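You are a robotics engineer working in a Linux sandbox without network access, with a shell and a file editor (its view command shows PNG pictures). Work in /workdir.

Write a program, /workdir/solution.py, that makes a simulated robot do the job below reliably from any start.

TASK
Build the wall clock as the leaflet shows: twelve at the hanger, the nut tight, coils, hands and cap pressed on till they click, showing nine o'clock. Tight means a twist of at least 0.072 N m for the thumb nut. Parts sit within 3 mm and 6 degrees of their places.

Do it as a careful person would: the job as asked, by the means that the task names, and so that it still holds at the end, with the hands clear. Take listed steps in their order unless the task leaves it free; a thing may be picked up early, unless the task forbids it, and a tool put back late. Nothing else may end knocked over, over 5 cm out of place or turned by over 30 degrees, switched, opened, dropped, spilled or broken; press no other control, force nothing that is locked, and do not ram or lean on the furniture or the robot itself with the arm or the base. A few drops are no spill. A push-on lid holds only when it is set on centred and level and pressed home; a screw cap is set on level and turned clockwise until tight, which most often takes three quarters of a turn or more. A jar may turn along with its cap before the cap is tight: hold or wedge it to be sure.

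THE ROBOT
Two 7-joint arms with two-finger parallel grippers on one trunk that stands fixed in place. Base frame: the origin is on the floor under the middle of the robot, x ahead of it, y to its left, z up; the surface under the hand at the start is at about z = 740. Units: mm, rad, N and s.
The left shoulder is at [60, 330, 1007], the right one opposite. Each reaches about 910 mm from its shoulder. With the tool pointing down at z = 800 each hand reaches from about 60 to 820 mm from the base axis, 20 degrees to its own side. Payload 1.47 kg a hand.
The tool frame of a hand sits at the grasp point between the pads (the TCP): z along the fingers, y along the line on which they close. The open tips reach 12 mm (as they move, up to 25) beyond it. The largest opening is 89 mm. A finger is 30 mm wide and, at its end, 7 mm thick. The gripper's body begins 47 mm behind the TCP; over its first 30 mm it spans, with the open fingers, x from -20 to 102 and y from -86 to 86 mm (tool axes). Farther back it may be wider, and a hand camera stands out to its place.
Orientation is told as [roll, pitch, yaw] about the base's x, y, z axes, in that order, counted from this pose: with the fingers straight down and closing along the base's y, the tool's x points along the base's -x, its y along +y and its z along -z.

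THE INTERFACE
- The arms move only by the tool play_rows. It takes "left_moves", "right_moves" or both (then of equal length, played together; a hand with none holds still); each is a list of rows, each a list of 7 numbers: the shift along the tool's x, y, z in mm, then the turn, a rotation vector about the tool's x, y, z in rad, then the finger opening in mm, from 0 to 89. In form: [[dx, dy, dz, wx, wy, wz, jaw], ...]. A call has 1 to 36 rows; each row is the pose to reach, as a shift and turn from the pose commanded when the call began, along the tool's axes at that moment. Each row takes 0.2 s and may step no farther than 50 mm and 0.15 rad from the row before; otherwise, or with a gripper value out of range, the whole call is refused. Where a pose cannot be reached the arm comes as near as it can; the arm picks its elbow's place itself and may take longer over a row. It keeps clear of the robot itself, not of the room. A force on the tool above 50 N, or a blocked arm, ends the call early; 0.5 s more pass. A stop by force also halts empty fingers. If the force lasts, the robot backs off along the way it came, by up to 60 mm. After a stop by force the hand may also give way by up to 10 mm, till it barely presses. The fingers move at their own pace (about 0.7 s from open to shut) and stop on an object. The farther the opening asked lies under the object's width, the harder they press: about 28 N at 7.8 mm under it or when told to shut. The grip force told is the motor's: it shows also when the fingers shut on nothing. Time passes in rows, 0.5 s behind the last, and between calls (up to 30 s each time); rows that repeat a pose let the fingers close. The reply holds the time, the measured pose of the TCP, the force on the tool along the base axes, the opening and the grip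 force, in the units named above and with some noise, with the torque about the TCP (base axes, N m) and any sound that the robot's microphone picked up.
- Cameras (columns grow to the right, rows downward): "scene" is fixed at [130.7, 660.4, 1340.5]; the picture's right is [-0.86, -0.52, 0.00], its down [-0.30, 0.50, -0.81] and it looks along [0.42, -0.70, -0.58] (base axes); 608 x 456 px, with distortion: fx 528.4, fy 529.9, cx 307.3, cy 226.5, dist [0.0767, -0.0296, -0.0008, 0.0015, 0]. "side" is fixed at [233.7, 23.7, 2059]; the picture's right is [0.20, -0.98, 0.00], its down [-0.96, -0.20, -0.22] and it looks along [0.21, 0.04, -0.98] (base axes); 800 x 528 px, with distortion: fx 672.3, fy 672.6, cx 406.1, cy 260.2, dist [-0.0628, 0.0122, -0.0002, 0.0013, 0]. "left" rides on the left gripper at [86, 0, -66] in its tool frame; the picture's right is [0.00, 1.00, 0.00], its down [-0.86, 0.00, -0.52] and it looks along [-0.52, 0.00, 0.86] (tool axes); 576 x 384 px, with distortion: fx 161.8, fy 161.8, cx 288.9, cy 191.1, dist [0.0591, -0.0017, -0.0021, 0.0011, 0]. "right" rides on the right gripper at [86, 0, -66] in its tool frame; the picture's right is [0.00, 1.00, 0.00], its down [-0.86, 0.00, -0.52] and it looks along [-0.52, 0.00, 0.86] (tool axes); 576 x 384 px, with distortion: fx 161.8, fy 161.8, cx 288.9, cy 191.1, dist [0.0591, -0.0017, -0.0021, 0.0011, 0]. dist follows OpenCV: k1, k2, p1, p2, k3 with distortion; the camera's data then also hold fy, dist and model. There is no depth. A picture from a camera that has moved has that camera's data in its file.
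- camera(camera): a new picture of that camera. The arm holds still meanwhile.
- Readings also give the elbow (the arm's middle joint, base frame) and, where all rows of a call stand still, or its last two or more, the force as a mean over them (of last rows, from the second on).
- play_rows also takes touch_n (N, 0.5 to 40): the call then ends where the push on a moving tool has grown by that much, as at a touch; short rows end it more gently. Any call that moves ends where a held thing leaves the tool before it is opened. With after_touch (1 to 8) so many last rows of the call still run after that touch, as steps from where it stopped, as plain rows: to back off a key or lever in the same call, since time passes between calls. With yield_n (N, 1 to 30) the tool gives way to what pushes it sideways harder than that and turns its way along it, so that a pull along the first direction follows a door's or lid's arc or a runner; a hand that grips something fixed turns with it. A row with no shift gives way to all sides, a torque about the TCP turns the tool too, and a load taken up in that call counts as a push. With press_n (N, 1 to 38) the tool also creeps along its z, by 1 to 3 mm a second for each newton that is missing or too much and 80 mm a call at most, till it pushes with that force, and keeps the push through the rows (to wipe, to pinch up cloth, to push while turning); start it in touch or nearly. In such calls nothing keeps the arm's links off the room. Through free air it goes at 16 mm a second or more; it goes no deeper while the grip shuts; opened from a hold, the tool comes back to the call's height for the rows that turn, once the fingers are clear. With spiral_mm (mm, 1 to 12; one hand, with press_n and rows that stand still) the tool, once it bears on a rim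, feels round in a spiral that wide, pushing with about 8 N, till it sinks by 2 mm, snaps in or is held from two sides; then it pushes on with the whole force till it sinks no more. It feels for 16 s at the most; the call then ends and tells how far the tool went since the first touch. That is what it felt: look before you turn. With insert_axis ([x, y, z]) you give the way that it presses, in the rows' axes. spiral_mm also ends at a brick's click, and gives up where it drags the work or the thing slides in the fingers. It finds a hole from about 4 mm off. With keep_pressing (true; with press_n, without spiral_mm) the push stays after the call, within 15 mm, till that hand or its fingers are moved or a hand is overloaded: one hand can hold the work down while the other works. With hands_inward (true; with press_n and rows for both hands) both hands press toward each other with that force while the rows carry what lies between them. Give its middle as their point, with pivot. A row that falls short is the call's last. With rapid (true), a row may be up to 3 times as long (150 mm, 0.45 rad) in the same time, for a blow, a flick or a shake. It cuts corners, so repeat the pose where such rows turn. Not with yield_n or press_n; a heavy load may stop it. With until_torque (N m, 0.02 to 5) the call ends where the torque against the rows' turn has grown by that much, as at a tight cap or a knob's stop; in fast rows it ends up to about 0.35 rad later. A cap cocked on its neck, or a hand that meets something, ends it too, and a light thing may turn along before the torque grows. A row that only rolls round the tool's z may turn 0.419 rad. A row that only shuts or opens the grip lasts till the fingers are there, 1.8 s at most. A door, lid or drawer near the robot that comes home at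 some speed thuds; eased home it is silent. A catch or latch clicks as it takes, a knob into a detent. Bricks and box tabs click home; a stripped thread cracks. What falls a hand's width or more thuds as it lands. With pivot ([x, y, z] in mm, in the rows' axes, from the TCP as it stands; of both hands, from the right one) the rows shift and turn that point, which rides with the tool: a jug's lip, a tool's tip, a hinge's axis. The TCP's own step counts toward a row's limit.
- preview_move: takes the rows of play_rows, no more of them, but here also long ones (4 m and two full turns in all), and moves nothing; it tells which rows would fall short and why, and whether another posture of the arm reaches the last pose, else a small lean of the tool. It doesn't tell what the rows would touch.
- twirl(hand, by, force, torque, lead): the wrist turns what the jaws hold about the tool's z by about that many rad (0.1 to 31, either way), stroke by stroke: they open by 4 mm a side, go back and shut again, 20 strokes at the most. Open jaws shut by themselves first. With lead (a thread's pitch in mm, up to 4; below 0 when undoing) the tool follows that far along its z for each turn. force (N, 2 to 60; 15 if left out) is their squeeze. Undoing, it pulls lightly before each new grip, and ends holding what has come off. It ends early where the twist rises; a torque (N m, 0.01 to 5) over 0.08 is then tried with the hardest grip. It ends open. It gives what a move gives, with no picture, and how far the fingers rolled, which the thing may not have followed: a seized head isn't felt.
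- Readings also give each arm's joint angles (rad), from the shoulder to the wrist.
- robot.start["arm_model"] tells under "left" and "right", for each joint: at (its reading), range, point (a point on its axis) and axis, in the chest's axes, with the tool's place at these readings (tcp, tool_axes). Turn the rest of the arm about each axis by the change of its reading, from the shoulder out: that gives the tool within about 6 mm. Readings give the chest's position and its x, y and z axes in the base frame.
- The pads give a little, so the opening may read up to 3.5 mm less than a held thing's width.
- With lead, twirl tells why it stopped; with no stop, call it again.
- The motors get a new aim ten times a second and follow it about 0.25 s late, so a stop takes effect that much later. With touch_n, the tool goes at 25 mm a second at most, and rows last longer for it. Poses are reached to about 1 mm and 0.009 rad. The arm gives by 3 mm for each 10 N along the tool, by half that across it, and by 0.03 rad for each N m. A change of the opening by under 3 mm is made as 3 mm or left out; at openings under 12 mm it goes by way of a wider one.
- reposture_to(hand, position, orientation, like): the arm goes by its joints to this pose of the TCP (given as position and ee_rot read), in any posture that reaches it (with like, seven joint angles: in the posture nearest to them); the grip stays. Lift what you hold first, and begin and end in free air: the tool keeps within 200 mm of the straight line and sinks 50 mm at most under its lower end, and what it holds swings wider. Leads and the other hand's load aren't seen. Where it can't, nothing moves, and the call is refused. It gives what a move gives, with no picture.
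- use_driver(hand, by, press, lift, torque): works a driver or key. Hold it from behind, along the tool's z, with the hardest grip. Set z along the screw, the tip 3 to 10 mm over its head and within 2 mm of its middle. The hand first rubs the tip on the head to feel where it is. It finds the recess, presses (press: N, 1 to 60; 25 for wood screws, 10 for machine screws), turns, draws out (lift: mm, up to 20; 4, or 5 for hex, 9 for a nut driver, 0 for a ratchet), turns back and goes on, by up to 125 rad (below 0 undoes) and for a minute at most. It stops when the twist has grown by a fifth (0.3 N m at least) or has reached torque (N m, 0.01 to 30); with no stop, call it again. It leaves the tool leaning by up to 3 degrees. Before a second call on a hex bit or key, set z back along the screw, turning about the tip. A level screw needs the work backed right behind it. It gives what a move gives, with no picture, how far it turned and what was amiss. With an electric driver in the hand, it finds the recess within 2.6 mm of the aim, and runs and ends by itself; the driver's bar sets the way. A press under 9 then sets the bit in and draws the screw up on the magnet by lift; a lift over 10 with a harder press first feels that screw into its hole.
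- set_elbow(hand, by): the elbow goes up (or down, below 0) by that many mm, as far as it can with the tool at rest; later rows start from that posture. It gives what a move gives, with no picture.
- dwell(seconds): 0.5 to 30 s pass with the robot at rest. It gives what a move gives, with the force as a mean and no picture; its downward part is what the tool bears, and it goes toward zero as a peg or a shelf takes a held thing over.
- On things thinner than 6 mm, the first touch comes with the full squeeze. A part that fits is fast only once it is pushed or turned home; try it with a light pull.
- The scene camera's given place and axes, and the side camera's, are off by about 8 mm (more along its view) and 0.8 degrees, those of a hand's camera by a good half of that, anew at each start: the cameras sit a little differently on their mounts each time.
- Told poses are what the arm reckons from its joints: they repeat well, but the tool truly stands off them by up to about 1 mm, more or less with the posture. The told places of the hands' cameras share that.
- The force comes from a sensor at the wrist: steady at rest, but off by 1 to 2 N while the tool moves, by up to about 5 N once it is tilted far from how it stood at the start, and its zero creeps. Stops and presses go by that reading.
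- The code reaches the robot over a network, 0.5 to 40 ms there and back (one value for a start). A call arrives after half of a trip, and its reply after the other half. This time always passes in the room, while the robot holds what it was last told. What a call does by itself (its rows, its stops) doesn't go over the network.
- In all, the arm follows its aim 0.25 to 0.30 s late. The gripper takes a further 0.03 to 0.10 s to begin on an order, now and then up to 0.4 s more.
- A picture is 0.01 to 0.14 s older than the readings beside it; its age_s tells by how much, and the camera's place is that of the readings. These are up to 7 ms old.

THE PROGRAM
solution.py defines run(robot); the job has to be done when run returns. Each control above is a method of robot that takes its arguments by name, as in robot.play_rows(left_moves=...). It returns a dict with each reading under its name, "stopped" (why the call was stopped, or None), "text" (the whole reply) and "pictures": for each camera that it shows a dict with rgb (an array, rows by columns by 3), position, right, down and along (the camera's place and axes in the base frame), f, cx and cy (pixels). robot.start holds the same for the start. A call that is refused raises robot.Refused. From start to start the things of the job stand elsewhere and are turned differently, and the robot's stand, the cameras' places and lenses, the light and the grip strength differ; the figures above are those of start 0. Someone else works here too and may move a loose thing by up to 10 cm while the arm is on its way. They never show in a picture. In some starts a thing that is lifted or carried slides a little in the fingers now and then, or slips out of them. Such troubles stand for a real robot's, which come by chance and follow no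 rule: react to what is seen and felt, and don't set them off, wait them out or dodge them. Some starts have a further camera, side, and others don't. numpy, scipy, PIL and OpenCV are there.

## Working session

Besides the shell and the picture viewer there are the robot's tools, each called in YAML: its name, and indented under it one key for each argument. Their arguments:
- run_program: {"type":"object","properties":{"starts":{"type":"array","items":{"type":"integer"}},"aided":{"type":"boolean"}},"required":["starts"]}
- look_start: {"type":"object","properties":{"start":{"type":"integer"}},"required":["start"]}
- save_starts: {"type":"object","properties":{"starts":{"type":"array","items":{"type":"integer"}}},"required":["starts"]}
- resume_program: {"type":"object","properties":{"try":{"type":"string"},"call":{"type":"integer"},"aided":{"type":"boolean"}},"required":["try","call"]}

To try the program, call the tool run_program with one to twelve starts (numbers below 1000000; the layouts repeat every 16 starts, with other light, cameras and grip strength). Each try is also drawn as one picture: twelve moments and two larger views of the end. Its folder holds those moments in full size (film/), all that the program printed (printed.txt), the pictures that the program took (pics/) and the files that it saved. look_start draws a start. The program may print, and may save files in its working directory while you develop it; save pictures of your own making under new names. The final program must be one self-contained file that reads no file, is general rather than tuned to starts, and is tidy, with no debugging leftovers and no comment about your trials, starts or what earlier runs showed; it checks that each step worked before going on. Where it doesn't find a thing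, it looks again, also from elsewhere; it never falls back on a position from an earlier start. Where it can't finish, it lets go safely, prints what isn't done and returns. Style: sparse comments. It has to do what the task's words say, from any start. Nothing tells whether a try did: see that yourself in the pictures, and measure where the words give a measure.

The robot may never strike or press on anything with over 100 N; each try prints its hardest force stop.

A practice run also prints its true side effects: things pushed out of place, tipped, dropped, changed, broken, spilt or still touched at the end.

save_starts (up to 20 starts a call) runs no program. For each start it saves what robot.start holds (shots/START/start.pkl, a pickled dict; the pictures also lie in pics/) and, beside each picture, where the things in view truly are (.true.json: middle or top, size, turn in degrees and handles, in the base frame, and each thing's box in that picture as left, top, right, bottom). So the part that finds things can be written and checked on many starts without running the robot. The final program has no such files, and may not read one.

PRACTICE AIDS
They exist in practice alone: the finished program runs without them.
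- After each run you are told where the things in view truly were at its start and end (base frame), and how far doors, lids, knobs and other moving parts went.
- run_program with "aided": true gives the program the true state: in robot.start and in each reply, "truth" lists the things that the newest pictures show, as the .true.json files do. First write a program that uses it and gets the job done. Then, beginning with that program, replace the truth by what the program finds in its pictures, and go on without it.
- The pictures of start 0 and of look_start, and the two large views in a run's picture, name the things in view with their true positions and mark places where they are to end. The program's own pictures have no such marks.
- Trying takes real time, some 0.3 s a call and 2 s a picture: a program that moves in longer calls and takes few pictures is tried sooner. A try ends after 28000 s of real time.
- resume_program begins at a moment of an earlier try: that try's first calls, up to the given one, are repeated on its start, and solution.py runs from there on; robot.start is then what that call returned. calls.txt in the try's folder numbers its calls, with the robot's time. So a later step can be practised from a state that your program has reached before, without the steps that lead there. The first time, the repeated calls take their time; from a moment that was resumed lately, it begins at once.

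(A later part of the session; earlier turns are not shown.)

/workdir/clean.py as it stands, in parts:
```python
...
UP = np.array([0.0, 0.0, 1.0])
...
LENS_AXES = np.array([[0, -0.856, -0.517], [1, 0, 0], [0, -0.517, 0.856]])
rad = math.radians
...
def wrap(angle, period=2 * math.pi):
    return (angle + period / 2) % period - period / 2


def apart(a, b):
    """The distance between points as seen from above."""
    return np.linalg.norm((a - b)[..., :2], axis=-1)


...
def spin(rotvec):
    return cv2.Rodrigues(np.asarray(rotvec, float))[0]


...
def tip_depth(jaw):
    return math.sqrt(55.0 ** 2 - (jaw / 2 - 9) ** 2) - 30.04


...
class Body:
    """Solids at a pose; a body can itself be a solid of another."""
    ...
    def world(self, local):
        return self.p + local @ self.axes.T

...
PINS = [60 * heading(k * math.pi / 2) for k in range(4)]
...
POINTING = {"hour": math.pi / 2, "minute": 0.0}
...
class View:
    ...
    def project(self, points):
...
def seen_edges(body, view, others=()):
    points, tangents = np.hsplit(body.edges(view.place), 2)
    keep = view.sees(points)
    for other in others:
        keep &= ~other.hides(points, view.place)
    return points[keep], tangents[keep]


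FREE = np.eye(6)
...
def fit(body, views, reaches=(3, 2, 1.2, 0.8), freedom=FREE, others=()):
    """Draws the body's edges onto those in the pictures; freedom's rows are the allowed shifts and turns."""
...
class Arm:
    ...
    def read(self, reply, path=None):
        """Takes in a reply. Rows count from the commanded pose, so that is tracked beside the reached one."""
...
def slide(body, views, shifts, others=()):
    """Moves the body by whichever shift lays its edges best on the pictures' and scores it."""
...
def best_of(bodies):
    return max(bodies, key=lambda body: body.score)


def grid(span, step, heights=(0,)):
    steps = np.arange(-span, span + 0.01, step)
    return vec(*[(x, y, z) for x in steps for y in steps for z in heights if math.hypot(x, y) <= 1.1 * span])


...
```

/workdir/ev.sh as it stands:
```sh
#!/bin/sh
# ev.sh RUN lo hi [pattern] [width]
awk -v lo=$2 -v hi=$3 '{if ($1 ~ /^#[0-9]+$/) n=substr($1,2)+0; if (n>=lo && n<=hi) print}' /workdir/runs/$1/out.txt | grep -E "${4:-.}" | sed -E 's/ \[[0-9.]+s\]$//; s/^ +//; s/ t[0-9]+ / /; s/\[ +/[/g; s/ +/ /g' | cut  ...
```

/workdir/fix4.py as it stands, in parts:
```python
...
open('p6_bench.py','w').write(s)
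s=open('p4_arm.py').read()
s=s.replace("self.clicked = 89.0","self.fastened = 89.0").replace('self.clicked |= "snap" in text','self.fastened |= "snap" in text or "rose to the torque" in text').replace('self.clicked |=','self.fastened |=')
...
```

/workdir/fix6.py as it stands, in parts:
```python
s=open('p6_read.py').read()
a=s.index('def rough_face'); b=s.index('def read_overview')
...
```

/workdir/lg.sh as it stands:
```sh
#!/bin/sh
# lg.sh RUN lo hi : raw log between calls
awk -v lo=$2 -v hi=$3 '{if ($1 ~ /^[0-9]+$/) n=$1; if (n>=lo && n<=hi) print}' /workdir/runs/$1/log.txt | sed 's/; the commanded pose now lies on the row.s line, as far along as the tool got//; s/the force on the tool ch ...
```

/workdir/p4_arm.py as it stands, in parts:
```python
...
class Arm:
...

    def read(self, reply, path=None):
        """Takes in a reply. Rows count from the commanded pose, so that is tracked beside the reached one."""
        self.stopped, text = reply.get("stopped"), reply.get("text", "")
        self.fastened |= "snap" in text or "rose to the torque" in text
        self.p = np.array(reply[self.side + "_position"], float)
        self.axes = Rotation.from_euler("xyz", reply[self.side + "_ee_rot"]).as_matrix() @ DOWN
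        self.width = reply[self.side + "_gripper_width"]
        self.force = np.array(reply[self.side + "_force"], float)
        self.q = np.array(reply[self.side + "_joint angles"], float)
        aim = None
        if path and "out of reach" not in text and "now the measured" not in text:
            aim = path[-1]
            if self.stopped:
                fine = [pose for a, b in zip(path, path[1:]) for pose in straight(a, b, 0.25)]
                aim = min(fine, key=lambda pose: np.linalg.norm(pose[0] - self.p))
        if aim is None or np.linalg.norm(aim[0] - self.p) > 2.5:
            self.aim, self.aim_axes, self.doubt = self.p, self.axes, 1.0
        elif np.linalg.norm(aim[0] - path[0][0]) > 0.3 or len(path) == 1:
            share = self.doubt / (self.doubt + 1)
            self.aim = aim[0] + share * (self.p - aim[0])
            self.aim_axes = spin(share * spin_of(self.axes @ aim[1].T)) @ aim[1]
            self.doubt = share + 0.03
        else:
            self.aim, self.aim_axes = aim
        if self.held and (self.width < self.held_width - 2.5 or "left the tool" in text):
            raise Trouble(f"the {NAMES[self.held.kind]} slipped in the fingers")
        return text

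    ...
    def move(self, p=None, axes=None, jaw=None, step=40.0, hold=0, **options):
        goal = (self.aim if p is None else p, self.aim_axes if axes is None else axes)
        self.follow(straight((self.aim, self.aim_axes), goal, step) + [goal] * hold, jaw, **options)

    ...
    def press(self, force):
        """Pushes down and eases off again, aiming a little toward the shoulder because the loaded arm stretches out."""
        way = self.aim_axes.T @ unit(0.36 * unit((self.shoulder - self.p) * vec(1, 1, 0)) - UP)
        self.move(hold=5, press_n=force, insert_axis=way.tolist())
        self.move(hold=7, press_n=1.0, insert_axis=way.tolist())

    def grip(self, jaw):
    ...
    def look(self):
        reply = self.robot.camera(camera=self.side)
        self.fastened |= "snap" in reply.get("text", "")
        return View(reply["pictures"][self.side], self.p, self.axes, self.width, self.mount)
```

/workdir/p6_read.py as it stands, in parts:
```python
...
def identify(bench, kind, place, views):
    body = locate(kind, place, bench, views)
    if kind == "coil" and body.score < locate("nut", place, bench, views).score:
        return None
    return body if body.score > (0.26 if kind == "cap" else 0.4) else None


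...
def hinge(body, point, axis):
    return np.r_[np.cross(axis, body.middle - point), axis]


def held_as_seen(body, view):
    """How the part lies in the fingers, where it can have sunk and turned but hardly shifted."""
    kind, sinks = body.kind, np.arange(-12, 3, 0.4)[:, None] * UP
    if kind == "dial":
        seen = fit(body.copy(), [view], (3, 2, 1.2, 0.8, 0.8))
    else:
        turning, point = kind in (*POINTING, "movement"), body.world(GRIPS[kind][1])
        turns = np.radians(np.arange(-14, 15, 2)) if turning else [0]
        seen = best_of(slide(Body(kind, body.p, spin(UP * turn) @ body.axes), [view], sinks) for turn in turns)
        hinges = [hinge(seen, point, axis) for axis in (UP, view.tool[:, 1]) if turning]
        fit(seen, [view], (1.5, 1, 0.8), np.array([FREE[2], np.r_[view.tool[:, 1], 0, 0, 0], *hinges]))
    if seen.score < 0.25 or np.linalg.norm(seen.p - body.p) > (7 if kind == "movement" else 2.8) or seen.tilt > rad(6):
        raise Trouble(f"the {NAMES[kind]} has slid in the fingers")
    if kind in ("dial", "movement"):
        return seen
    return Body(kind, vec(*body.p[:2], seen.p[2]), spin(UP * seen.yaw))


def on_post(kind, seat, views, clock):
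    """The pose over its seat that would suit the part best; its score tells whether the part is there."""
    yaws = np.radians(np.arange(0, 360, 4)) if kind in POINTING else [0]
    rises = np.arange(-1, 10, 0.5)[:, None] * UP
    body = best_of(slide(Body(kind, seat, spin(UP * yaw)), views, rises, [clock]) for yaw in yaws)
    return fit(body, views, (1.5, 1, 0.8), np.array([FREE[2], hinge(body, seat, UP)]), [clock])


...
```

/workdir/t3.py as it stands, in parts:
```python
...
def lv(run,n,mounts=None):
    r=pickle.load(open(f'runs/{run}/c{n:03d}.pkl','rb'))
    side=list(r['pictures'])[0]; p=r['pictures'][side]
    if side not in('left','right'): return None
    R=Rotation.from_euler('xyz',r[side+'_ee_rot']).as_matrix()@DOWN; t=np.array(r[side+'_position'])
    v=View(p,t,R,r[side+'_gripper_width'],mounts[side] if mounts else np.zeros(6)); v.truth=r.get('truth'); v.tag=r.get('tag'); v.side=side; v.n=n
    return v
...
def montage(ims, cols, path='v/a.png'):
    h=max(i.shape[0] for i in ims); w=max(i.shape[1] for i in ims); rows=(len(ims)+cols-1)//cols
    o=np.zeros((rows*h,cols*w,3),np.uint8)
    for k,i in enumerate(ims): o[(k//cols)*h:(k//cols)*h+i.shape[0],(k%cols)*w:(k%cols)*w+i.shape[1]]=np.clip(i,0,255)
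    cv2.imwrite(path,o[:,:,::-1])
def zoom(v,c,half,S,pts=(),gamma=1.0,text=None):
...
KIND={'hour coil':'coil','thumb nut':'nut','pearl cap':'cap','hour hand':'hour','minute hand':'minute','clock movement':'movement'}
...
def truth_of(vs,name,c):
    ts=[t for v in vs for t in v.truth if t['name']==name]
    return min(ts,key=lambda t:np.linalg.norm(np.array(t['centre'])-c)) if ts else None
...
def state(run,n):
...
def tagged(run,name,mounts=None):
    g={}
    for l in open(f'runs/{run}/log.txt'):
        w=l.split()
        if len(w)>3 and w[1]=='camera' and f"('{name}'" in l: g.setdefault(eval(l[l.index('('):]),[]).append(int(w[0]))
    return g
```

```bash
cd /workdir && for r in 018_start0 018_start1 018_start2 019_start0 019_start1 019_start2; do echo == $r; ./ev.sh $r 0 2000 'fit1 coil|held_as_seen.*coil|has slid' 150 | awk '/fit1/{p=$0; next} {sub(/.*sc /,"",p); print $0, " fitsc", p}' | sed 's/held_as_seen expected//; s/yaw.*sc 0.00//'; done; ./ev.sh 019_start2 855 900 . 200
```

```text
== 018_start0
== 018_start1
== 018_start2
== 019_start0
#165  [617.7 90.2 793.9] seen coil p[617.7 90.2 792.8]  | err [-1.3 0.2 -1. ] T0  fitsc 0.44
#200  [557.4 150.5 793. ] seen coil p[557.4 150.5 795.8]  | err [0.4 -0.5 -0. ] T1  fitsc 0.42
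#374  [498.2 89.5 794.1] seen coil p[498.2 89.5 794.8]  | err [0.2 -0.5 0. ] T1  fitsc 0.40
#693  [557.7 31. 793.2] seen coil p[557.7 31. 793.9]  | err [0.7 -0. 0.1] T0  fitsc 0.31
== 019_start1
#190  [615.7 141.8 793.3] seen coil p[615.7 141.8 793.8]  | err [0.7 0.8 -0. ] T1  fitsc 0.34
#229  [556.7 200.7 793.1] seen coil p[556.7 200.7 793.8]  | err [0.7 0.7 1. ] T0  fitsc 0.52
#267  [496.5 141.1 792.9] seen coil p[496.5 141.1 793.7]  | err [0.5 1.1 0.9] T0  fitsc 0.45
#300  [557.3 80.9 793.9] seen coil p[557.3 80.9 794.3]  | err [1.3 0.9 0.5] T0  fitsc 0.38
== 019_start2
Once more, as the coil has slid in the fingers  fitsc 0.25
#195  [618.1 90.5 793.4] seen coil p[618.1 90.5 795.1]  | err [0.1 -0.5 1.3] T1  fitsc 0.39
#234  [558.1 150. 792.7] seen coil p[558.1 150. 793.7]  | err [0.1 -1. 0.9] T0  fitsc 0.47
#276  [497.2 90.4 793.4] seen coil p[497.2 90.4 793.9]  | err [0.2 -0.6 0.1] T0  fitsc 0.44
#620  [557.1 29.7 793. ] seen coil p[557.1 29.7 793.9]  | err [0.1 -0.3 0.1] T1  fitsc 0.43
#863 locate cap p[444. -166.6 750. ] yaw -98.2 tilt 135 sc 0.46 | err [-0.3 0.1 -0.1] T132
#869 locate cap p[444.1 -166.5 749.9] yaw -98.2 tilt 135 sc 0.46 | err [-0.2 0.1 -0.1] T132
#869 examine cap at [446. -169. 740.] -> cap p[444.1 -166.5 749.9] yaw -98.2 tilt 135 sc 0.46 | err [-0.2 0.1 -0.1] T132
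#869 plan_fitting None
#869 plan_ferry left az -0 lean 70 x_up 0.94 pt [-10. -0. 22.9] jaw 25
#872 fit1 cap shift [-0.1 0.7 0. ] tool [-0. -0.7 -0.1] sc 0.89
Once more, as the grip missed the cap
#876 recover done
#884 confirm face 0.34
#884 sight_post shaft p[557.2 90.5 760. ] yaw 0.0 tilt 0 sc 0.30 clock face p[557.8 90.5 776. ] yaw -1.4 tilt 0 sc 0.34 | err [0.8 -0.5 0.4] T0 dyaw -1.4
#894 locate cap p[450.3 -164.4 749.9] yaw -52.2 tilt 135 sc 0.54 | err [0.3 0.1 -0.1] T131
#900 locate cap p[450.5 -164.4 749.9] yaw -52.2 tilt 135 sc 0.46 | err [0.5 0.1 -0.1] T131
#900 examine cap at [445. -167. 740.] -> cap p[450.5 -164.4 749.9] yaw -52.2 tilt 135 sc 0.46 | err [0.5 0.1 -0.1] T131
#900 plan_fitting None
#900 plan_ferry left az -0 lean 70 x_up 0.94 pt [-10. -0. 24.4] jaw 25
```

```bash
cd /workdir && ./lg.sh 019_start2 870 877 250; ./ev.sh 019_start2 900 980 . 160; ./ev.sh 019_start2 135 175 . 160
```

```text
870 left=(36, [16.65, 12.51, -76.26, 1.04, 0.57, -2.51, 24.8]) -> 2240.8 [467.1, -142.5, 869.7] [-0.391, -0.501, 1.228] [0.3, -1.3, 1.2] [0.09, 0.13, 0.09] 24.8 0.1 ['left hand out of reach, approached as far as the arm can: row 11 (row 11: the arm w
871 left=(20, [73.95, 50.38, 36.64, 0.52, 0.7, -2.09, 24.8]) -> 2245.4 [423.0, -168.5, 788.4] [0.008, 1.22, -3.135] [-1.1, -1.3, 0.7] [0.05, 0.02, 0.18] 24.8 0.0 []
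872 camera left ('seize', 'cap', 869)
   >>>   fit1 cap shift [-0.1  0.7  0. ] tool [-0.  -0.7 -0.1] sc 0.89
873 left=(11, [-22.88, 0.02, 8.43, 0.0, 0.0, 0.0, 24.8]) touch_n=4.0 -> 2248.2 [422.3, -168.7, 763.4] [0.007, 1.218, -3.138] [-0.7, -1.3, 1.0] [0.04, 0.1, 0.16] 24.8 0.0 []
874 left=(3, [0.0, 0.0, 0.0, 0.0, 0.0, 0.0, 0.0]) -> 2249.6 [421.8, -168.7, 763.5] [0.007, 1.217, -3.138] [-1.9, -1.4, 1.3] [0.06, 0.13, 0.17] 0.0 21.7 []
875 left=(3, [0.0, 0.0, 0.0, 0.0, 0.0, 0.0, 24.8]) -> 2251.0 [422.2, -168.4, 763.5] [0.007, 1.217, -3.138] [-0.7, -1.3, 0.9] [0.05, 0.09, 0.16] 24.8 0.1 []
876 left=(4, [37.56, 0.07, -13.75, 0.0, 0.0, 0.0, 24.8]) -> 2252.3 [422.5, -168.1, 803.6] [0.007, 1.217, -3.14] [-0.2, -1.2, 0.5] [0.03, 0.04, 0.14] 24.8 0.1 []
   >>> recover done [0.0s]
877 left=(4, [62.37, 0.13, -22.89, 0.0, 0.0, 0.0, 24.8]) -> 2253.7 [422.2, -168.2, 870.3] [0.005, 1.217, -3.142] [-0.7, -1.0, 0.9] [0.03, 0.08, 0.11] 24.8 0.1 []
#900 locate cap p[450.5 -164.4 749.9] yaw -52.2 tilt 135 sc 0.46 | err [0.5 0.1 -0.1] T131
#900 examine cap at [445. -167. 740.] -> cap p[450.5 -164.4 749.9] yaw -52.2 tilt 135 sc 0.46 | err [0.5 0.1 -0.1] T131
#900 plan_fitting None
#900 plan_ferry left az -0 lean 70 x_up 0.94 pt [-10. -0. 24.4] jaw 25
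#903 fit1 cap shift [-0.4 -0.2 0. ] tool [-0.1 0.2 -0.3] sc 0.86
#905 seize left width 12.4
#906 plan_laying [515.2 -125.3 781.7] z_axis [-0.33 -0.08 -0.94] -> cap p[501.1 -125.6 760.4] yaw -50.7 tilt 69 sc 0.00 | err [50. 38.1 -4.6] T130
#910 lower short 0.1 foot [501.3 -125.5 760. ] F [-1.7 0.1 0.2]
#922 locate cap p[500.3 -123.4 756.1] yaw -13.9 tilt 60 sc 0.55 | err [-0.2 0.3 1. ] T67
#928 locate cap p[501.1 -123.4 757.2] yaw -25.4 tilt 75 sc 0.50 | err [-0.1 0.2 0.7] T67
#928 examine cap at [499. -129. 752.] -> cap p[501.1 -123.4 757.2] yaw -25.4 tilt 75 sc 0.50 | err [-0.1 0.2 0.7] T67
#928 plan_fitting None
#928 plan_ferry left az -126 lean 0 x_up 0.00 pt [-10. -0. 19.9] jaw 25
#931 fit1 cap shift [0.2 0.1 0. ] tool [-0.2 -0.1 0. ] sc 0.73
#933 seize left width 12.4
#934 plan_laying [483.7 -125.1 775.8] z_axis [0.9 -0.26 -0.34] -> cap p[497.9 -129.3 754.6] yaw 109.5 tilt 5 sc 0.00 | err [0.4 -1.4 -17.7] T66
#936 lower short -0.2 foot [497.6 -129.6 753.8] F [-0.7 -1.5 0.2]
#950 locate cap p[498.6 -130. 752. ] yaw 29.4 tilt 0 sc 0.57 | err [-0.4 -1. -0.3] T0
#956 locate cap p[498.6 -129.9 752. ] yaw 35.5 tilt 0 sc 0.59 | err [-0.4 -0.9 -0.3] T0
#956 examine cap at [498. -130. 752.] -> cap p[498.6 -129.9 752. ] yaw 35.5 tilt 0 sc 0.59 | err [-0.4 -0.9 -0.3] T0
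#956 plan_fitting az -45 lean 0 x_up 0.00 pt [0. 0. 21.5] jaw 25
#958 fit1 cap shift [-1.6 0.1 0. ] tool [-1.2 1.1 -0. ] sc 0.61
#960 seize left width 12.8
#963 refcheck face [0.2 -0.1 0. ] 0.33
#963 fit1 cap shift [0.1 0.1 0.1] tool [-0. -0.2 -0.1] sc 0.41
#963 held_as_seen expected [556.9 91. 816. ] seen cap p[556.9 91. 818.5] yaw 52.6 tilt 0 sc 0.00 | err [0.9 -0. 1.2] T8
#964 hover [557.2 90.7 828.3]
#965 lower short 4.0 foot [557.6 90.4 806.9] F [-0.5 -0.6 0.4]
#967 lower short 3.9 foot [557.7 90.5 806.8] F [-0.4 -0.5 3.2]
#967 ease_in off [0.5 0. 2.4]
#969 press 22.0 fastened True foot [557.5 90.6 803.9] F [3.2 -2.6 0.2]
#977 confirm face 0.34
#977 sight_post shaft p[559.5 90.4 760. ] yaw 0.0 tilt 0 sc 0.16 clock face p[557.8 90.5 776. ] yaw -1.4 tilt 0 sc 0.34 | err [0.8 -0.5 0.4] T0 dyaw -1.4
#977 on_post cap p[559.5 90.4 805.8] yaw 14.4 tilt 0 sc 0.17 | err [2.5 -0.6 1.5] T0 rise 1.4
The clock is built.
#978 END
#143 confirm dial 0.45
#143 sight_face face p[558.9 89.8 776. ] yaw -0.2 tilt 0 sc 0.00 | err [-0.1 -0.2 0.4] T0 dyaw -0.2
#149 confirm face 0.34
#149 sight_post pin p[618.5 89.7 776. ] yaw 0.0 tilt 0 sc 0.35 clock face p[558. 89.8 776. ] yaw -0.1 tilt 0 sc 0.34 | err [-1. -0.2 0.4] T0 dyaw -0.1
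#157 locate coil p[458.3 -89.6 752. ] yaw -6.5 tilt 0 sc 0.51 | err [0.3 0.4 0.2] T0
#157 locate nut p[457.8 -89.6 752. ] yaw -0.0 tilt 0 sc 0.37 | err [-85.2 65.4 0. ] T0
#157 examine coil at [461. -89. 752.] -> coil p[458.3 -89.6 752. ] yaw -6.5 tilt 0 sc 0.51 | err [0.3 0.4 0.2] T0
#157 plan_fitting az -45 lean 0 x_up 0.00 pt [7.5 0. 23.9] jaw 33
#159 fit1 coil shift [0.1 -0. 0. ] tool [0.1 -0.1 0. ] sc 0.45
#161 seize left width 20.9
#164 refcheck face [0.9 -0. 0. ] 0.31
#164 fit1 coil shift [-0. -0.1 -0.1] tool [-0. 0.1 0.1] sc 0.25
Once more, as the coil has slid in the fingers
#166 plan_laying [671.4 172.2 779.7] z_axis [0. 0. -1.] -> coil p[678.8 170.3 752. ] yaw 24.1 tilt 0 sc 0.00 | err [62.8 80.3 -85.8] T3
#168 lower short -0.4 foot [678.8 170.3 751.1] F [0.2 -0.5 -0.1]
#170 recover done
```

```bash
cd /workdir && cat > s23.py <<'EOF'
exec(open('/workdir/t3.py').read())
ims=[]
for run,n in (('019_start0',165),('019_start0',200),('019_start0',693),('019_start1',190),('019_start2',195),('019_start2',int(sys.argv[1]))):
    b,m=state(run,n); v=lv(run,n,m); t=truth_of([v],'hour coil',v.tcp); c=np.array(t['centre'])
    body=Body('coil',c-8.2*UP)
    ims+=[zoom(v,c,30,5,[],gamma=0.8,text=n),zoom(v,c,30,5,[seen_edges(body,v)[0]],gamma=0.8,text=n)]
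montage(ims,4)
EOF
grep "'hover'" runs/019_start2/log.txt | head -4
```

```text
100 camera left ('hover', 'movement', 98)
131 camera left ('hover', 'dial', 129)
164 camera left ('hover', 'coil', 162)
195 camera left ('hover', 'coil', 193)
```

```bash
cd /workdir && python3 s23.py 164
```

```text
(no output)
```

View /workdir/v/a.png

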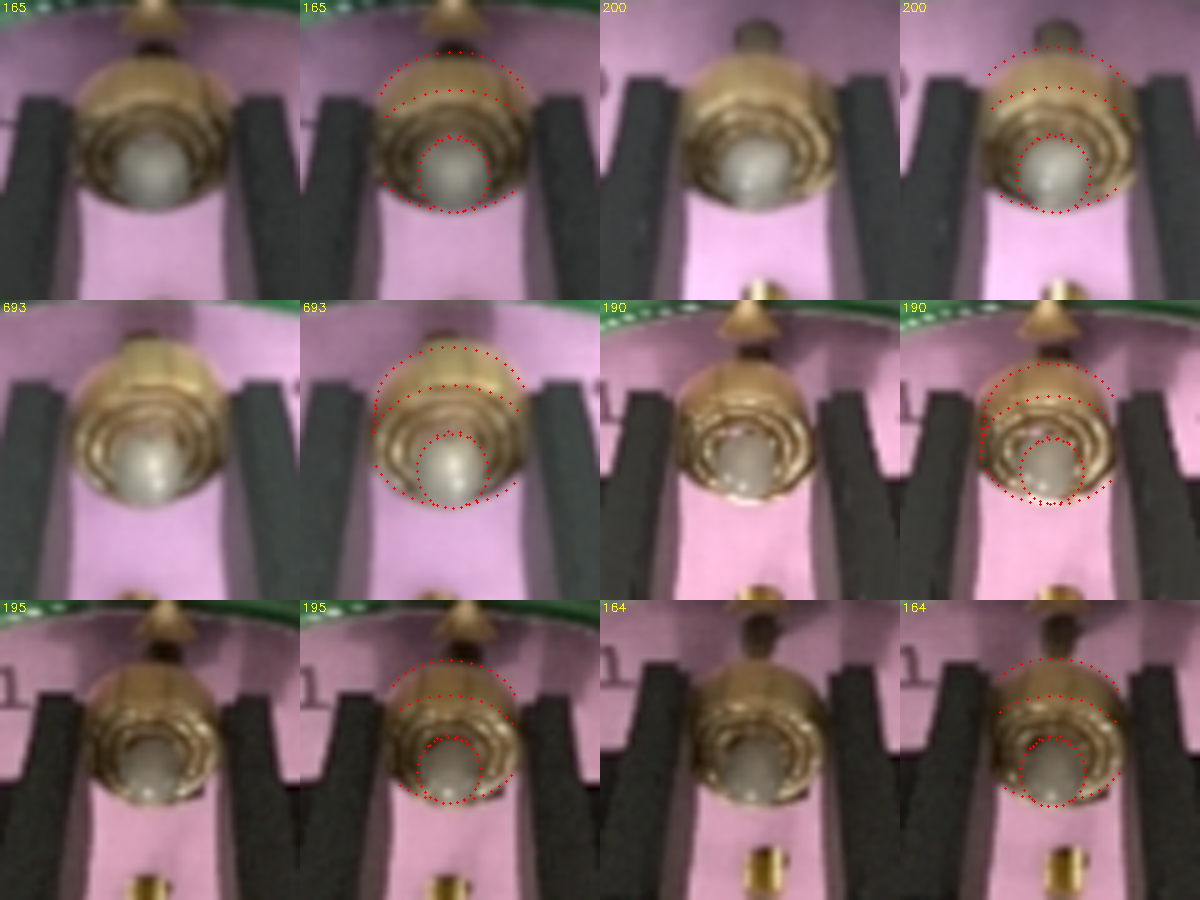

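```bash
cd /workdir && cat > s24.py <<'EOF'
exec(open('/workdir/t3.py').read())
NM={v:k for k,v in KIND.items()}
for run in sys.argv[2:]:
  run=os.path.basename(run.rstrip('/'))
  ev=[(k,v) for name in ('seize','hover') for k,v in tagged(run,name).items()]
  for key,ns in sorted(ev,key=lambda e:e[1][0]):
    if key[1] not in sys.argv[1].split(',') or key[0]!='hover': continue
    v=lv(run,ns[0]); t=truth_of([v],NM[key[1]],v.tcp)
    if t is None: print(run,ns,'none'); continue
    loc=(np.array(t['centre'])-v.tcp)@v.tool
    print(run,ns[0],key[1],loc.round(1),'tilt',t['tilt'],'w',v.jaw,'tip',round(tip_depth(v.jaw),1))
EOF
python3 s24.py coil,cap,nut,hour,minute runs/019_* runs/018_*; ./lg.sh 019_start2 158 165 220; ./lg.sh 019_start0 194 201 220
```

```text
019_start0 165 coil [ 8.6  0.2 19.4] tilt 0 w 20.3 tip 24.9
019_start0 200 coil [ 8.2 -0.4 16.6] tilt 1 w 20.3 tip 24.9
019_start0 374 coil [ 7.6  0.5 18.9] tilt 1 w 21.6 tip 24.9
019_start0 693 coil [ 7.4  0.7 18.8] tilt 0 w 22.1 tip 24.9
019_start0 728 nut [-0.5  0.8 22.2] tilt 0 w 21.6 tip 24.9
019_start0 765 hour [13.2  1.4 22. ] tilt 5 w 14.0 tip 24.9
019_start0 820 minute [20.   0.7 23. ] tilt 3 w 12.0 tip 24.9
019_start0 861 cap [ 0.4  0.3 20.8] tilt 0 w 12.5 tip 24.9
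019_start1 190 coil [ 6.9  0.9 18.9] tilt 1 w 21.7 tip 24.9
019_start1 229 coil [ 6.6 -0.7 19.9] tilt 0 w 22.0 tip 24.9
019_start1 267 coil [ 7.7 -1.1 20.1] tilt 0 w 21.7 tip 24.9
019_start1 300 coil [ 8.3  1.3 19.3] tilt 0 w 20.5 tip 24.9
019_start1 334 nut [-0.2  0.4 22.6] tilt 180 w 21.1 tip 24.9
019_start1 380 nut [-0.6  0.6 22.7] tilt 0 w 21.7 tip 24.9
019_start1 423 hour [12.3 -0.7 23.6] tilt 0 w 13.9 tip 24.9
019_start1 481 minute [20.3 -1.  22.7] tilt 5 w 12.4 tip 24.9
019_start1 524 cap [-0.   1.3 20.1] tilt 0 w 12.4 tip 24.9
019_start2 164 coil [ 5.9 -0.6 15.1] tilt 3 w 20.9 tip 24.9
019_start2 195 coil [ 7.5 -0.5 19.5] tilt 1 w 20.3 tip 24.9
019_start2 234 coil [ 8.9 -0.1 19.3] tilt 0 w 22.0 tip 24.9
019_start2 276 coil [ 7.9  0.5 19.5] tilt 0 w 21.2 tip 24.9
019_start2 620 coil [ 7.7  0.1 18.5] tilt 1 w 20.3 tip 24.9
019_start2 655 nut [ 0.1 -0.7 22.7] tilt 0 w 21.6 tip 24.9
019_start2 716 hour [14.4  0.1 23.1] tilt 1 w 14.0 tip 24.9
019_start2 775 minute [20.  -2.3 22.9] tilt 0 w 12.1 tip 24.9
019_start2 963 cap [-0.7  0.4 19.4] tilt 8 w 12.8 tip 24.9
158 left=(23, [33.84, -13.56, -16.31, -0.46, 0.26, -2.08, 33.0]) -> 333.0 [452.9, -84.4, 803.5] [-0.002, -0.001, 2.355] [-0.3, -0.3, 0.1] [0.04, -0.04, -0.01] 32.8 0.1 []
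159 camera left ('seize', 'coil', 157)
   >>>   fit1 coil shift [ 0.1 -0.   0. ] tool [ 0.1 -0.1  0. ] sc 0.45
160 left=(11, [0.0, -0.01, 23.93, 0.0, 0.0, 0.0, 33.0]) touch_n=4.0 -> 335.8 [453.0, -84.1, 779.7] [-0.002, -0.001, 2.355] [-0.2, -0.1, 0.1] [0.01, -0.03, -0.01] 32.8 0.1 []
161 left=(3, [0.0, 0.0, 0.0, 0.0, 0.0, 0.0, 0.0]) -> 337.2 [453.0, -84.1, 779.7] [-0.002, -0.001, 2.355] [0.0, -0.2, 0.1] [0.02, 0.0, -0.01] 20.9 27.7 []
   >>> seize left width 20.9 [0.1s]
162 left=(3, [-0.01, -0.01, -20.0, 0.0, 0.0, 0.0, 0.0]) -> 338.4 [453.4, -84.2, 799.7] [-0.002, -0.001, 2.355] [0.1, -0.3, -0.4] [0.04, 0.04, -0.01] 20.9 27.8 []
163 left=(19, [-11.58, -234.77, -21.24, 0.0, -0.0, -0.77, 0.0]) -> 342.7 [611.1, 89.5, 821.1] [0.0, 0.002, 3.121] [-0.2, -0.3, 0.0] [0.04, -0.03, 0.01] 20.9 28.2 []
164 camera left ('hover', 'coil', 162)
   >>>   refcheck face [ 0.9 -0.   0. ] 0.31
   >>>   fit1 coil shift [-0.  -0.1 -0.1] tool [-0.   0.1  0.1] sc 0.25
165 left=(3, [0.0, 0.0, 0.0, 0.0, 0.0, 0.0, 0.0]) -> 344.0 [611.0, 89.5, 821.4] [0.0, 0.002, 3.121] [-0.2, -0.2, -0.2] [0.04, -0.02, 0.0] 20.9 28.1 []
194 left=(31, [35.2, -12.47, -17.09, -0.6, 0.11, -2.72, 33.0]) -> 410.0 [430.1, 20.3, 791.7] [-0.002, 0.004, 3.136] [0.0, -0.6, 0.7] [0.08, -0.01, 0.01] 33.3 0.1 []
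195 camera left ('seize', 'coil', 193)
   >>>   fit1 coil shift [-0.  -0.2  0. ] tool [-0.   0.2 -0. ] sc 0.32
196 left=(11, [0.0, 0.04, 23.96, 0.0, 0.0, 0.0, 33.0]) touch_n=4.0 -> 412.9 [430.1, 20.7, 767.7] [-0.002, 0.004, 3.136] [-0.1, -0.4, 0.1] [0.07, -0.02, 0.0] 33.3 0.0 []
197 left=(3, [0.0, 0.0, 0.0, 0.0, 0.0, 0.0, 0.0]) -> 414.2 [430.0, 20.8, 767.6] [-0.002, 0.004, 3.136] [-0.2, -0.4, 0.1] [0.07, -0.03, 0.01] 20.3 27.7 []
   >>> seize left width 20.3 [0.1s]
198 left=(3, [0.02, -0.01, -20.0, 0.0, 0.0, 0.0, 0.0]) -> 415.4 [429.7, 20.3, 787.6] [-0.002, 0.004, 3.136] [-0.1, -0.2, 0.2] [0.05, -0.02, 0.0] 20.3 27.9 []
199 left=(25, [127.38, -122.85, -33.04, 0.01, -0.0, -1.56, 0.0]) -> 421.0 [557.3, 142.8, 820.6] [0.0, 0.002, -1.584] [0.2, -0.5, 0.4] [0.08, 0.03, 0.0] 20.3 28.4 []
200 camera left ('hover', 'coil', 198)
   >>>   refcheck face [-0.1  0.5  0. ] 0.25
   >>>   fit1 coil shift [ 0.1 -0.  -0. ] tool [-0.   0.1  0. ] sc 0.42
   >>> held_as_seen expected [557.4 150.5 793. ] seen coil p[557.4 150.5 795.8] yaw 75.2 tilt 0 sc 0.00 | err [ 0.4 -0.5 -0. ] T1 [0.0s]
201 left=(1, [0.04, 0.02, 2.68, -0.0, -0.0, 0.0, 0.0]) -> 421.9 [557.5, 142.9, 818.3] [-0.002, 0.002, -1.586] [0.2, -0.4, 0.3] [0.07, 0.03, 0.01] 20.3 27.6 []
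   >>> hover [557.7 142.8 804.8] [0.1s]
```

```bash
cd /workdir && python3 - <<'EOF'
import re
def sub(f,a,b,n=1):
    s=open(f).read(); assert s.count(a)>=1,(f,a); s=s.replace(a,b) if n==0 else s.replace(a,b,n); open(f,'w').write(s)
sub('p4_arm.py','''        self.fastened |= "snap" in text or "rose to the torque" in text
''','''        self.listen(text)
''')
sub('p4_arm.py','''        self.fastened |= "snap" in reply.get("text", "")
''','''        self.listen(reply.get("text", ""))
''')
sub('p4_arm.py','''    def read(self, reply, path=None):''','''    def listen(self, text):
        """A part snaps as it goes home and pops as it comes off again."""
        home, off = max(text.rfind("snap"), text.rfind("rose to the torque")), text.rfind("pop")
        if home != off:
            self.fastened = home > off

    def read(self, reply, path=None):''')
sub('p4_arm.py','''        """Pushes down and eases off again, aiming a little toward the shoulder because the loaded arm stretches out."""''',
'''        """Pushes down and eases off in steps, aiming a little toward the shoulder because the loaded arm stretches out."""''')
sub('p4_arm.py','''        self.move(hold=5, press_n=force, insert_axis=way.tolist())
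        self.move(hold=7, press_n=1.0, insert_axis=way.tolist())
''','''        for push in (force, 9.0, 2.0):
            self.move(hold=5, press_n=push, insert_axis=way.tolist())
''')
sub('p6_read.py','''    rises = np.arange(-1, 10, 0.5)[:, None] * UP
    body = best_of(slide(Body(kind, seat, spin(UP * yaw)), views, rises, [clock]) for yaw in yaws)
    return fit(body, views, (1.5, 1, 0.8), np.array([FREE[2], hinge(body, seat, UP)]), [clock])
''','''    shifts = grid(0.7, 0.7, np.arange(-1, 10, 0.6))
    body = best_of(slide(Body(kind, seat, spin(UP * yaw)), views, shifts, [clock]) for yaw in yaws)
    return fit(body, views, (1.2, 0.8, 0.8), FREE[[0, 1, 2, 5]], [clock])
''')
sub('p6_read.py','(0.26 if kind == "cap" else 0.4)','(0.3 if kind == "cap" else 0.33 if kind == "coil" else 0.4)')
sub('p6_read.py','seen.score < 0.25 or','seen.score < 0.2 or')
EOF
cat > s25.py <<'EOF'
exec(open('/workdir/t3.py').read())
NM={v:k for k,v in KIND.items()}
SEATS={"coil": 4, "nut": 4, "hour": 13, "minute": 20.5, "cap": 28.4}
TZ={'coil':8.2,'nut':4,'hour':3.5,'minute':3.5,'cap':5.7}
for run in sys.argv[1:]:
  run=os.path.basename(run.rstrip('/'))
  for key,ns in tagged(run,'sight_post').items():
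    b,m=state(run,ns[-1]); vs=[lv(run,n,m) for n in ns]; clock=b.face
    if not b.face_on: continue
    clock.solids=[s for s in clock.solids]
    eye=np.mean([v.place for v in vs],0)
    posts=[clock.world(p) for p in PINS+[0*UP]]
    tgt=min(range(5),key=lambda i:sum(np.linalg.norm(v.project(posts[i]+10*UP)-v.project(v.place+v.tool@(spin([0,rad(-10),0])@LENS_AXES[:,2])*100)) for v in vs))
    post=posts[tgt]
    there={KIND[t['name']]:t for v in vs for t in v.truth if t['name'] in KIND and apart(np.array(t['centre']),post)<(23 if 'hand' in t['name'] else 4) and t['centre'][2]>780}
    if tgt<4: kinds=['coil']
    else:
        order=['nut','hour','minute','cap']; have=[k for k in order if k in there]; i=len(have)
        kinds=order[max(0,i-1):i+1]
    for k in kinds:
        if any(getattr(s,'kind',None)==k and apart(clock.world(s.p),post)<5 for s in clock.solids): 
            c2=Body('face',clock.p,clock.axes,[s for s in clock.solids if not(getattr(s,'kind',None)==k and apart(clock.world(s.p),post)<5)])
        else: c2=clock
        t0=time.time(); seat=post+SEATS[k]*UP; o=on_post(k,seat,vs,c2)
        t=there.get(k)
        print(run,ns[-1],k,'THERE' if t else 'absent','sc %.2f'%o.score,'off',(o.p-seat).round(1),'true rise %.1f'%(t['centre'][2]-TZ[k]-seat[2]) if t else '', 'dyaw %.1f'%wrap(math.degrees(o.yaw)-t['yaw']-{'hour':180,'minute':90}[k],360) if t and k in POINTING else '','%.1fs'%(time.time()-t0))
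EOF
python3 s25.py runs/019_* | sort -k3,4 -s | cut -c5-
```

```text
start0 873 cap THERE sc 0.58 off [-0.9  0.8 -0.1] true rise -0.1  0.2s
start0 894 cap THERE sc 0.62 off [-0.8  0.8  0.1] true rise -0.1  0.2s
start1 536 cap THERE sc 0.66 off [-1.1 -0.7  0.3] true rise -0.1  0.2s
start2 977 cap THERE sc 0.68 off [-0.8  0.2  0.2] true rise -0.1  0.2s
start0 834 cap absent sc 0.17 off [-0.3 -1.1  7.9]   0.0s
start0 840 cap absent sc 0.20 off [-0.2 -1.1  7.9]   0.0s
start1 495 cap absent sc 0.19 off [-0.  -0.7  8.6]   0.0s
start1 501 cap absent sc 0.17 off [-0.2 -0.8  8.5]   0.0s
start2 787 cap absent sc 0.17 off [-0.7  0.2  9.9]   0.0s
start2 793 cap absent sc 0.18 off [-0.8  0.2  9.7]   0.0s
start2 884 cap absent sc 0.17 off [-0.8  0.1  9.7]   0.0s
start0 179 coil THERE sc 0.36 off [-0.7 -0.1  0.1] true rise -0.2  0.2s
start0 212 coil THERE sc 0.39 off [-0.8  0.1  0.2] true rise -0.2  0.2s
start0 386 coil THERE sc 0.37 off [-0.9 -0.1  2. ] true rise 1.8  0.2s
start0 707 coil THERE sc 0.32 off [-0.1 -0.6  0.2] true rise -0.2  0.2s
start1 202 coil THERE sc 0.42 off [0.2 0.9 0.7] true rise -0.2  0.2s
start1 243 coil THERE sc 0.44 off [ 0.6 -0.2  0.4] true rise -0.2  0.2s
start1 279 coil THERE sc 0.37 off [0.3 1.  0.9] true rise -0.2  0.2s
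start1 312 coil THERE sc 0.35 off [ 0.2 -0.6  0.8] true rise -0.2  0.3s
start2 207 coil THERE sc 0.37 off [-0.1 -0.1  1.3] true rise -0.2  0.2s
start2 248 coil THERE sc 0.41 off [ 1.1 -0.3  0.5] true rise -0.2  0.2s
start2 295 coil THERE sc 0.45 off [ 0.  -0.2  0.8] true rise -0.2  0.2s
start2 632 coil THERE sc 0.33 off [ 0.  -0.9  1.2] true rise -0.2  0.2s
start0 147 coil absent sc 0.09 off [-0.1 -0.8  6.9]   0.3s
start0 185 coil absent sc 0.09 off [-0.8 -0.  -0.9]   0.2s
start0 218 coil absent sc 0.08 off [-0.3 -0.8  6.2]   0.2s
start0 355 coil absent sc 0.10 off [-0.5 -0.4  9.9]   0.2s
start0 392 coil absent sc 0.06 off [ 0.8 -0.   6.7]   0.2s
start1 171 coil absent sc 0.11 off [-0.8  0.1  7.4]   0.2s
start1 210 coil absent sc 0.11 off [-0.9 -0.2  7.5]   0.2s
start1 249 coil absent sc 0.08 off [0.6 0.1 6.3]   0.2s
start1 285 coil absent sc 0.07 off [ 0.9 -0.2  6.7]   0.2s
start2 149 coil absent sc 0.10 off [ 0.8 -0.   6.8]   0.2s
start2 176 coil absent sc 0.11 off [1.  0.4 0.9]   0.2s
start2 215 coil absent sc 0.10 off [-0.4  0.8  5.7]   0.2s
start2 256 coil absent sc 0.09 off [ 0.2 -0.3  6.5]   0.2s
start2 301 coil absent sc 0.09 off [-0.6 -0.   6.8]   0.2s
start2 441 coil absent sc 0.08 off [-0.7  0.2  6.4]   0.2s
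start2 470 coil absent sc 0.07 off [-0.2  0.1  6.3]   0.2s
start0 777 hour THERE sc 0.43 off [-0.9  1.   0.1] true rise 0.5 dyaw 0.1 0.5s
start0 783 hour THERE sc 0.38 off [-0.8  1.1  0.2] true rise 0.5 dyaw -0.6 0.5s
start1 437 hour THERE sc 0.53 off [-1.2 -0.4  0.1] true rise 0.5 dyaw 0.4 0.6s
start1 443 hour THERE sc 0.52 off [-1.2 -0.4 -0. ] true rise 0.5 dyaw 0.3 0.6s
start2 732 hour THERE sc 0.49 off [-0.8  0.6  0.2] true rise 0.5 dyaw -0.3 0.6s
start2 738 hour THERE sc 0.42 off [-0.9  0.6  0.3] true rise 0.5 dyaw -0.8 0.6s
start0 744 hour absent sc 0.08 off [0.2 0.1 2.3]   0.3s
start0 750 hour absent sc 0.09 off [0.1 0.1 2.3]   0.3s
start1 398 hour absent sc 0.10 off [-0.7 -0.2  1.5]   0.3s
start1 404 hour absent sc 0.11 off [ 1.   0.2 -1.1]   0.3s
start2 671 hour absent sc 0.09 off [-0.2  0.5  2.1]   0.3s
start2 677 hour absent sc 0.09 off [-0.1 -0.4  2.2]   0.4s
start0 834 minute THERE sc 0.41 off [-0.9  0.7  0.6] true rise 1.0 dyaw 0.8 0.6s
start0 840 minute THERE sc 0.38 off [-0.9  0.8  0.6] true rise 1.0 dyaw 0.9 0.6s
start1 495 minute THERE sc 0.44 off [-1.1 -0.5  0.9] true rise 1.0 dyaw 0.3 0.6s
start1 501 minute THERE sc 0.43 off [-1.2 -0.5  0.7] true rise 1.0 dyaw 0.4 0.6s
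start2 787 minute THERE sc 0.48 off [-0.8  0.3  0.9] true rise 1.0 dyaw -0.1 0.6s
start2 793 minute THERE sc 0.48 off [-0.9  0.3  0.8] true rise 1.0 dyaw -0.0 0.6s
start2 884 minute THERE sc 0.47 off [-0.8 -0.1  1.2] true rise 1.0 dyaw 0.1 0.6s
start0 777 minute absent sc 0.12 off [-1.2  0.3 -1.2]   0.4s
start0 783 minute absent sc 0.13 off [-1.   0.2 -1.1]   0.4s
start1 437 minute absent sc 0.15 off [-0.4 -0.8 -1.1]   0.4s
start1 443 minute absent sc 0.15 off [-0.4 -0.8 -1.2]   0.4s
start2 732 minute absent sc 0.12 off [-1.2 -0.1 -1.3]   0.4s
start2 738 minute absent sc 0.14 off [-1.1 -0.  -1.2]   0.4s
start0 744 nut THERE sc 0.54 off [-0.4  0.1  0.2] true rise 0.0  0.2s
start0 750 nut THERE sc 0.55 off [-0.6  0.1  0.2] true rise 0.0  0.2s
start1 398 nut THERE sc 0.60 off [-0.7 -0.9  0.2] true rise 0.0  0.2s
start1 404 nut THERE sc 0.60 off [-0.6 -0.8  0.3] true rise 0.0  0.2s
start2 671 nut THERE sc 0.59 off [-0.6  0.   0.3] true rise 0.0  0.2s
start2 677 nut THERE sc 0.58 off [-0.5  0.1  0.4] true rise 0.0  0.2s
start0 713 nut absent sc 0.06 off [ 0.2  0.1 -0. ]   0.2s
start1 318 nut absent sc 0.08 off [ 0.  -0.4  0.2]   0.2s
start1 348 nut absent sc 0.07 off [-0.1 -0.4  0.1]   0.2s
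start2 640 nut absent sc 0.10 off [ 0.1 -0.2 -0.6]   0.2s
```

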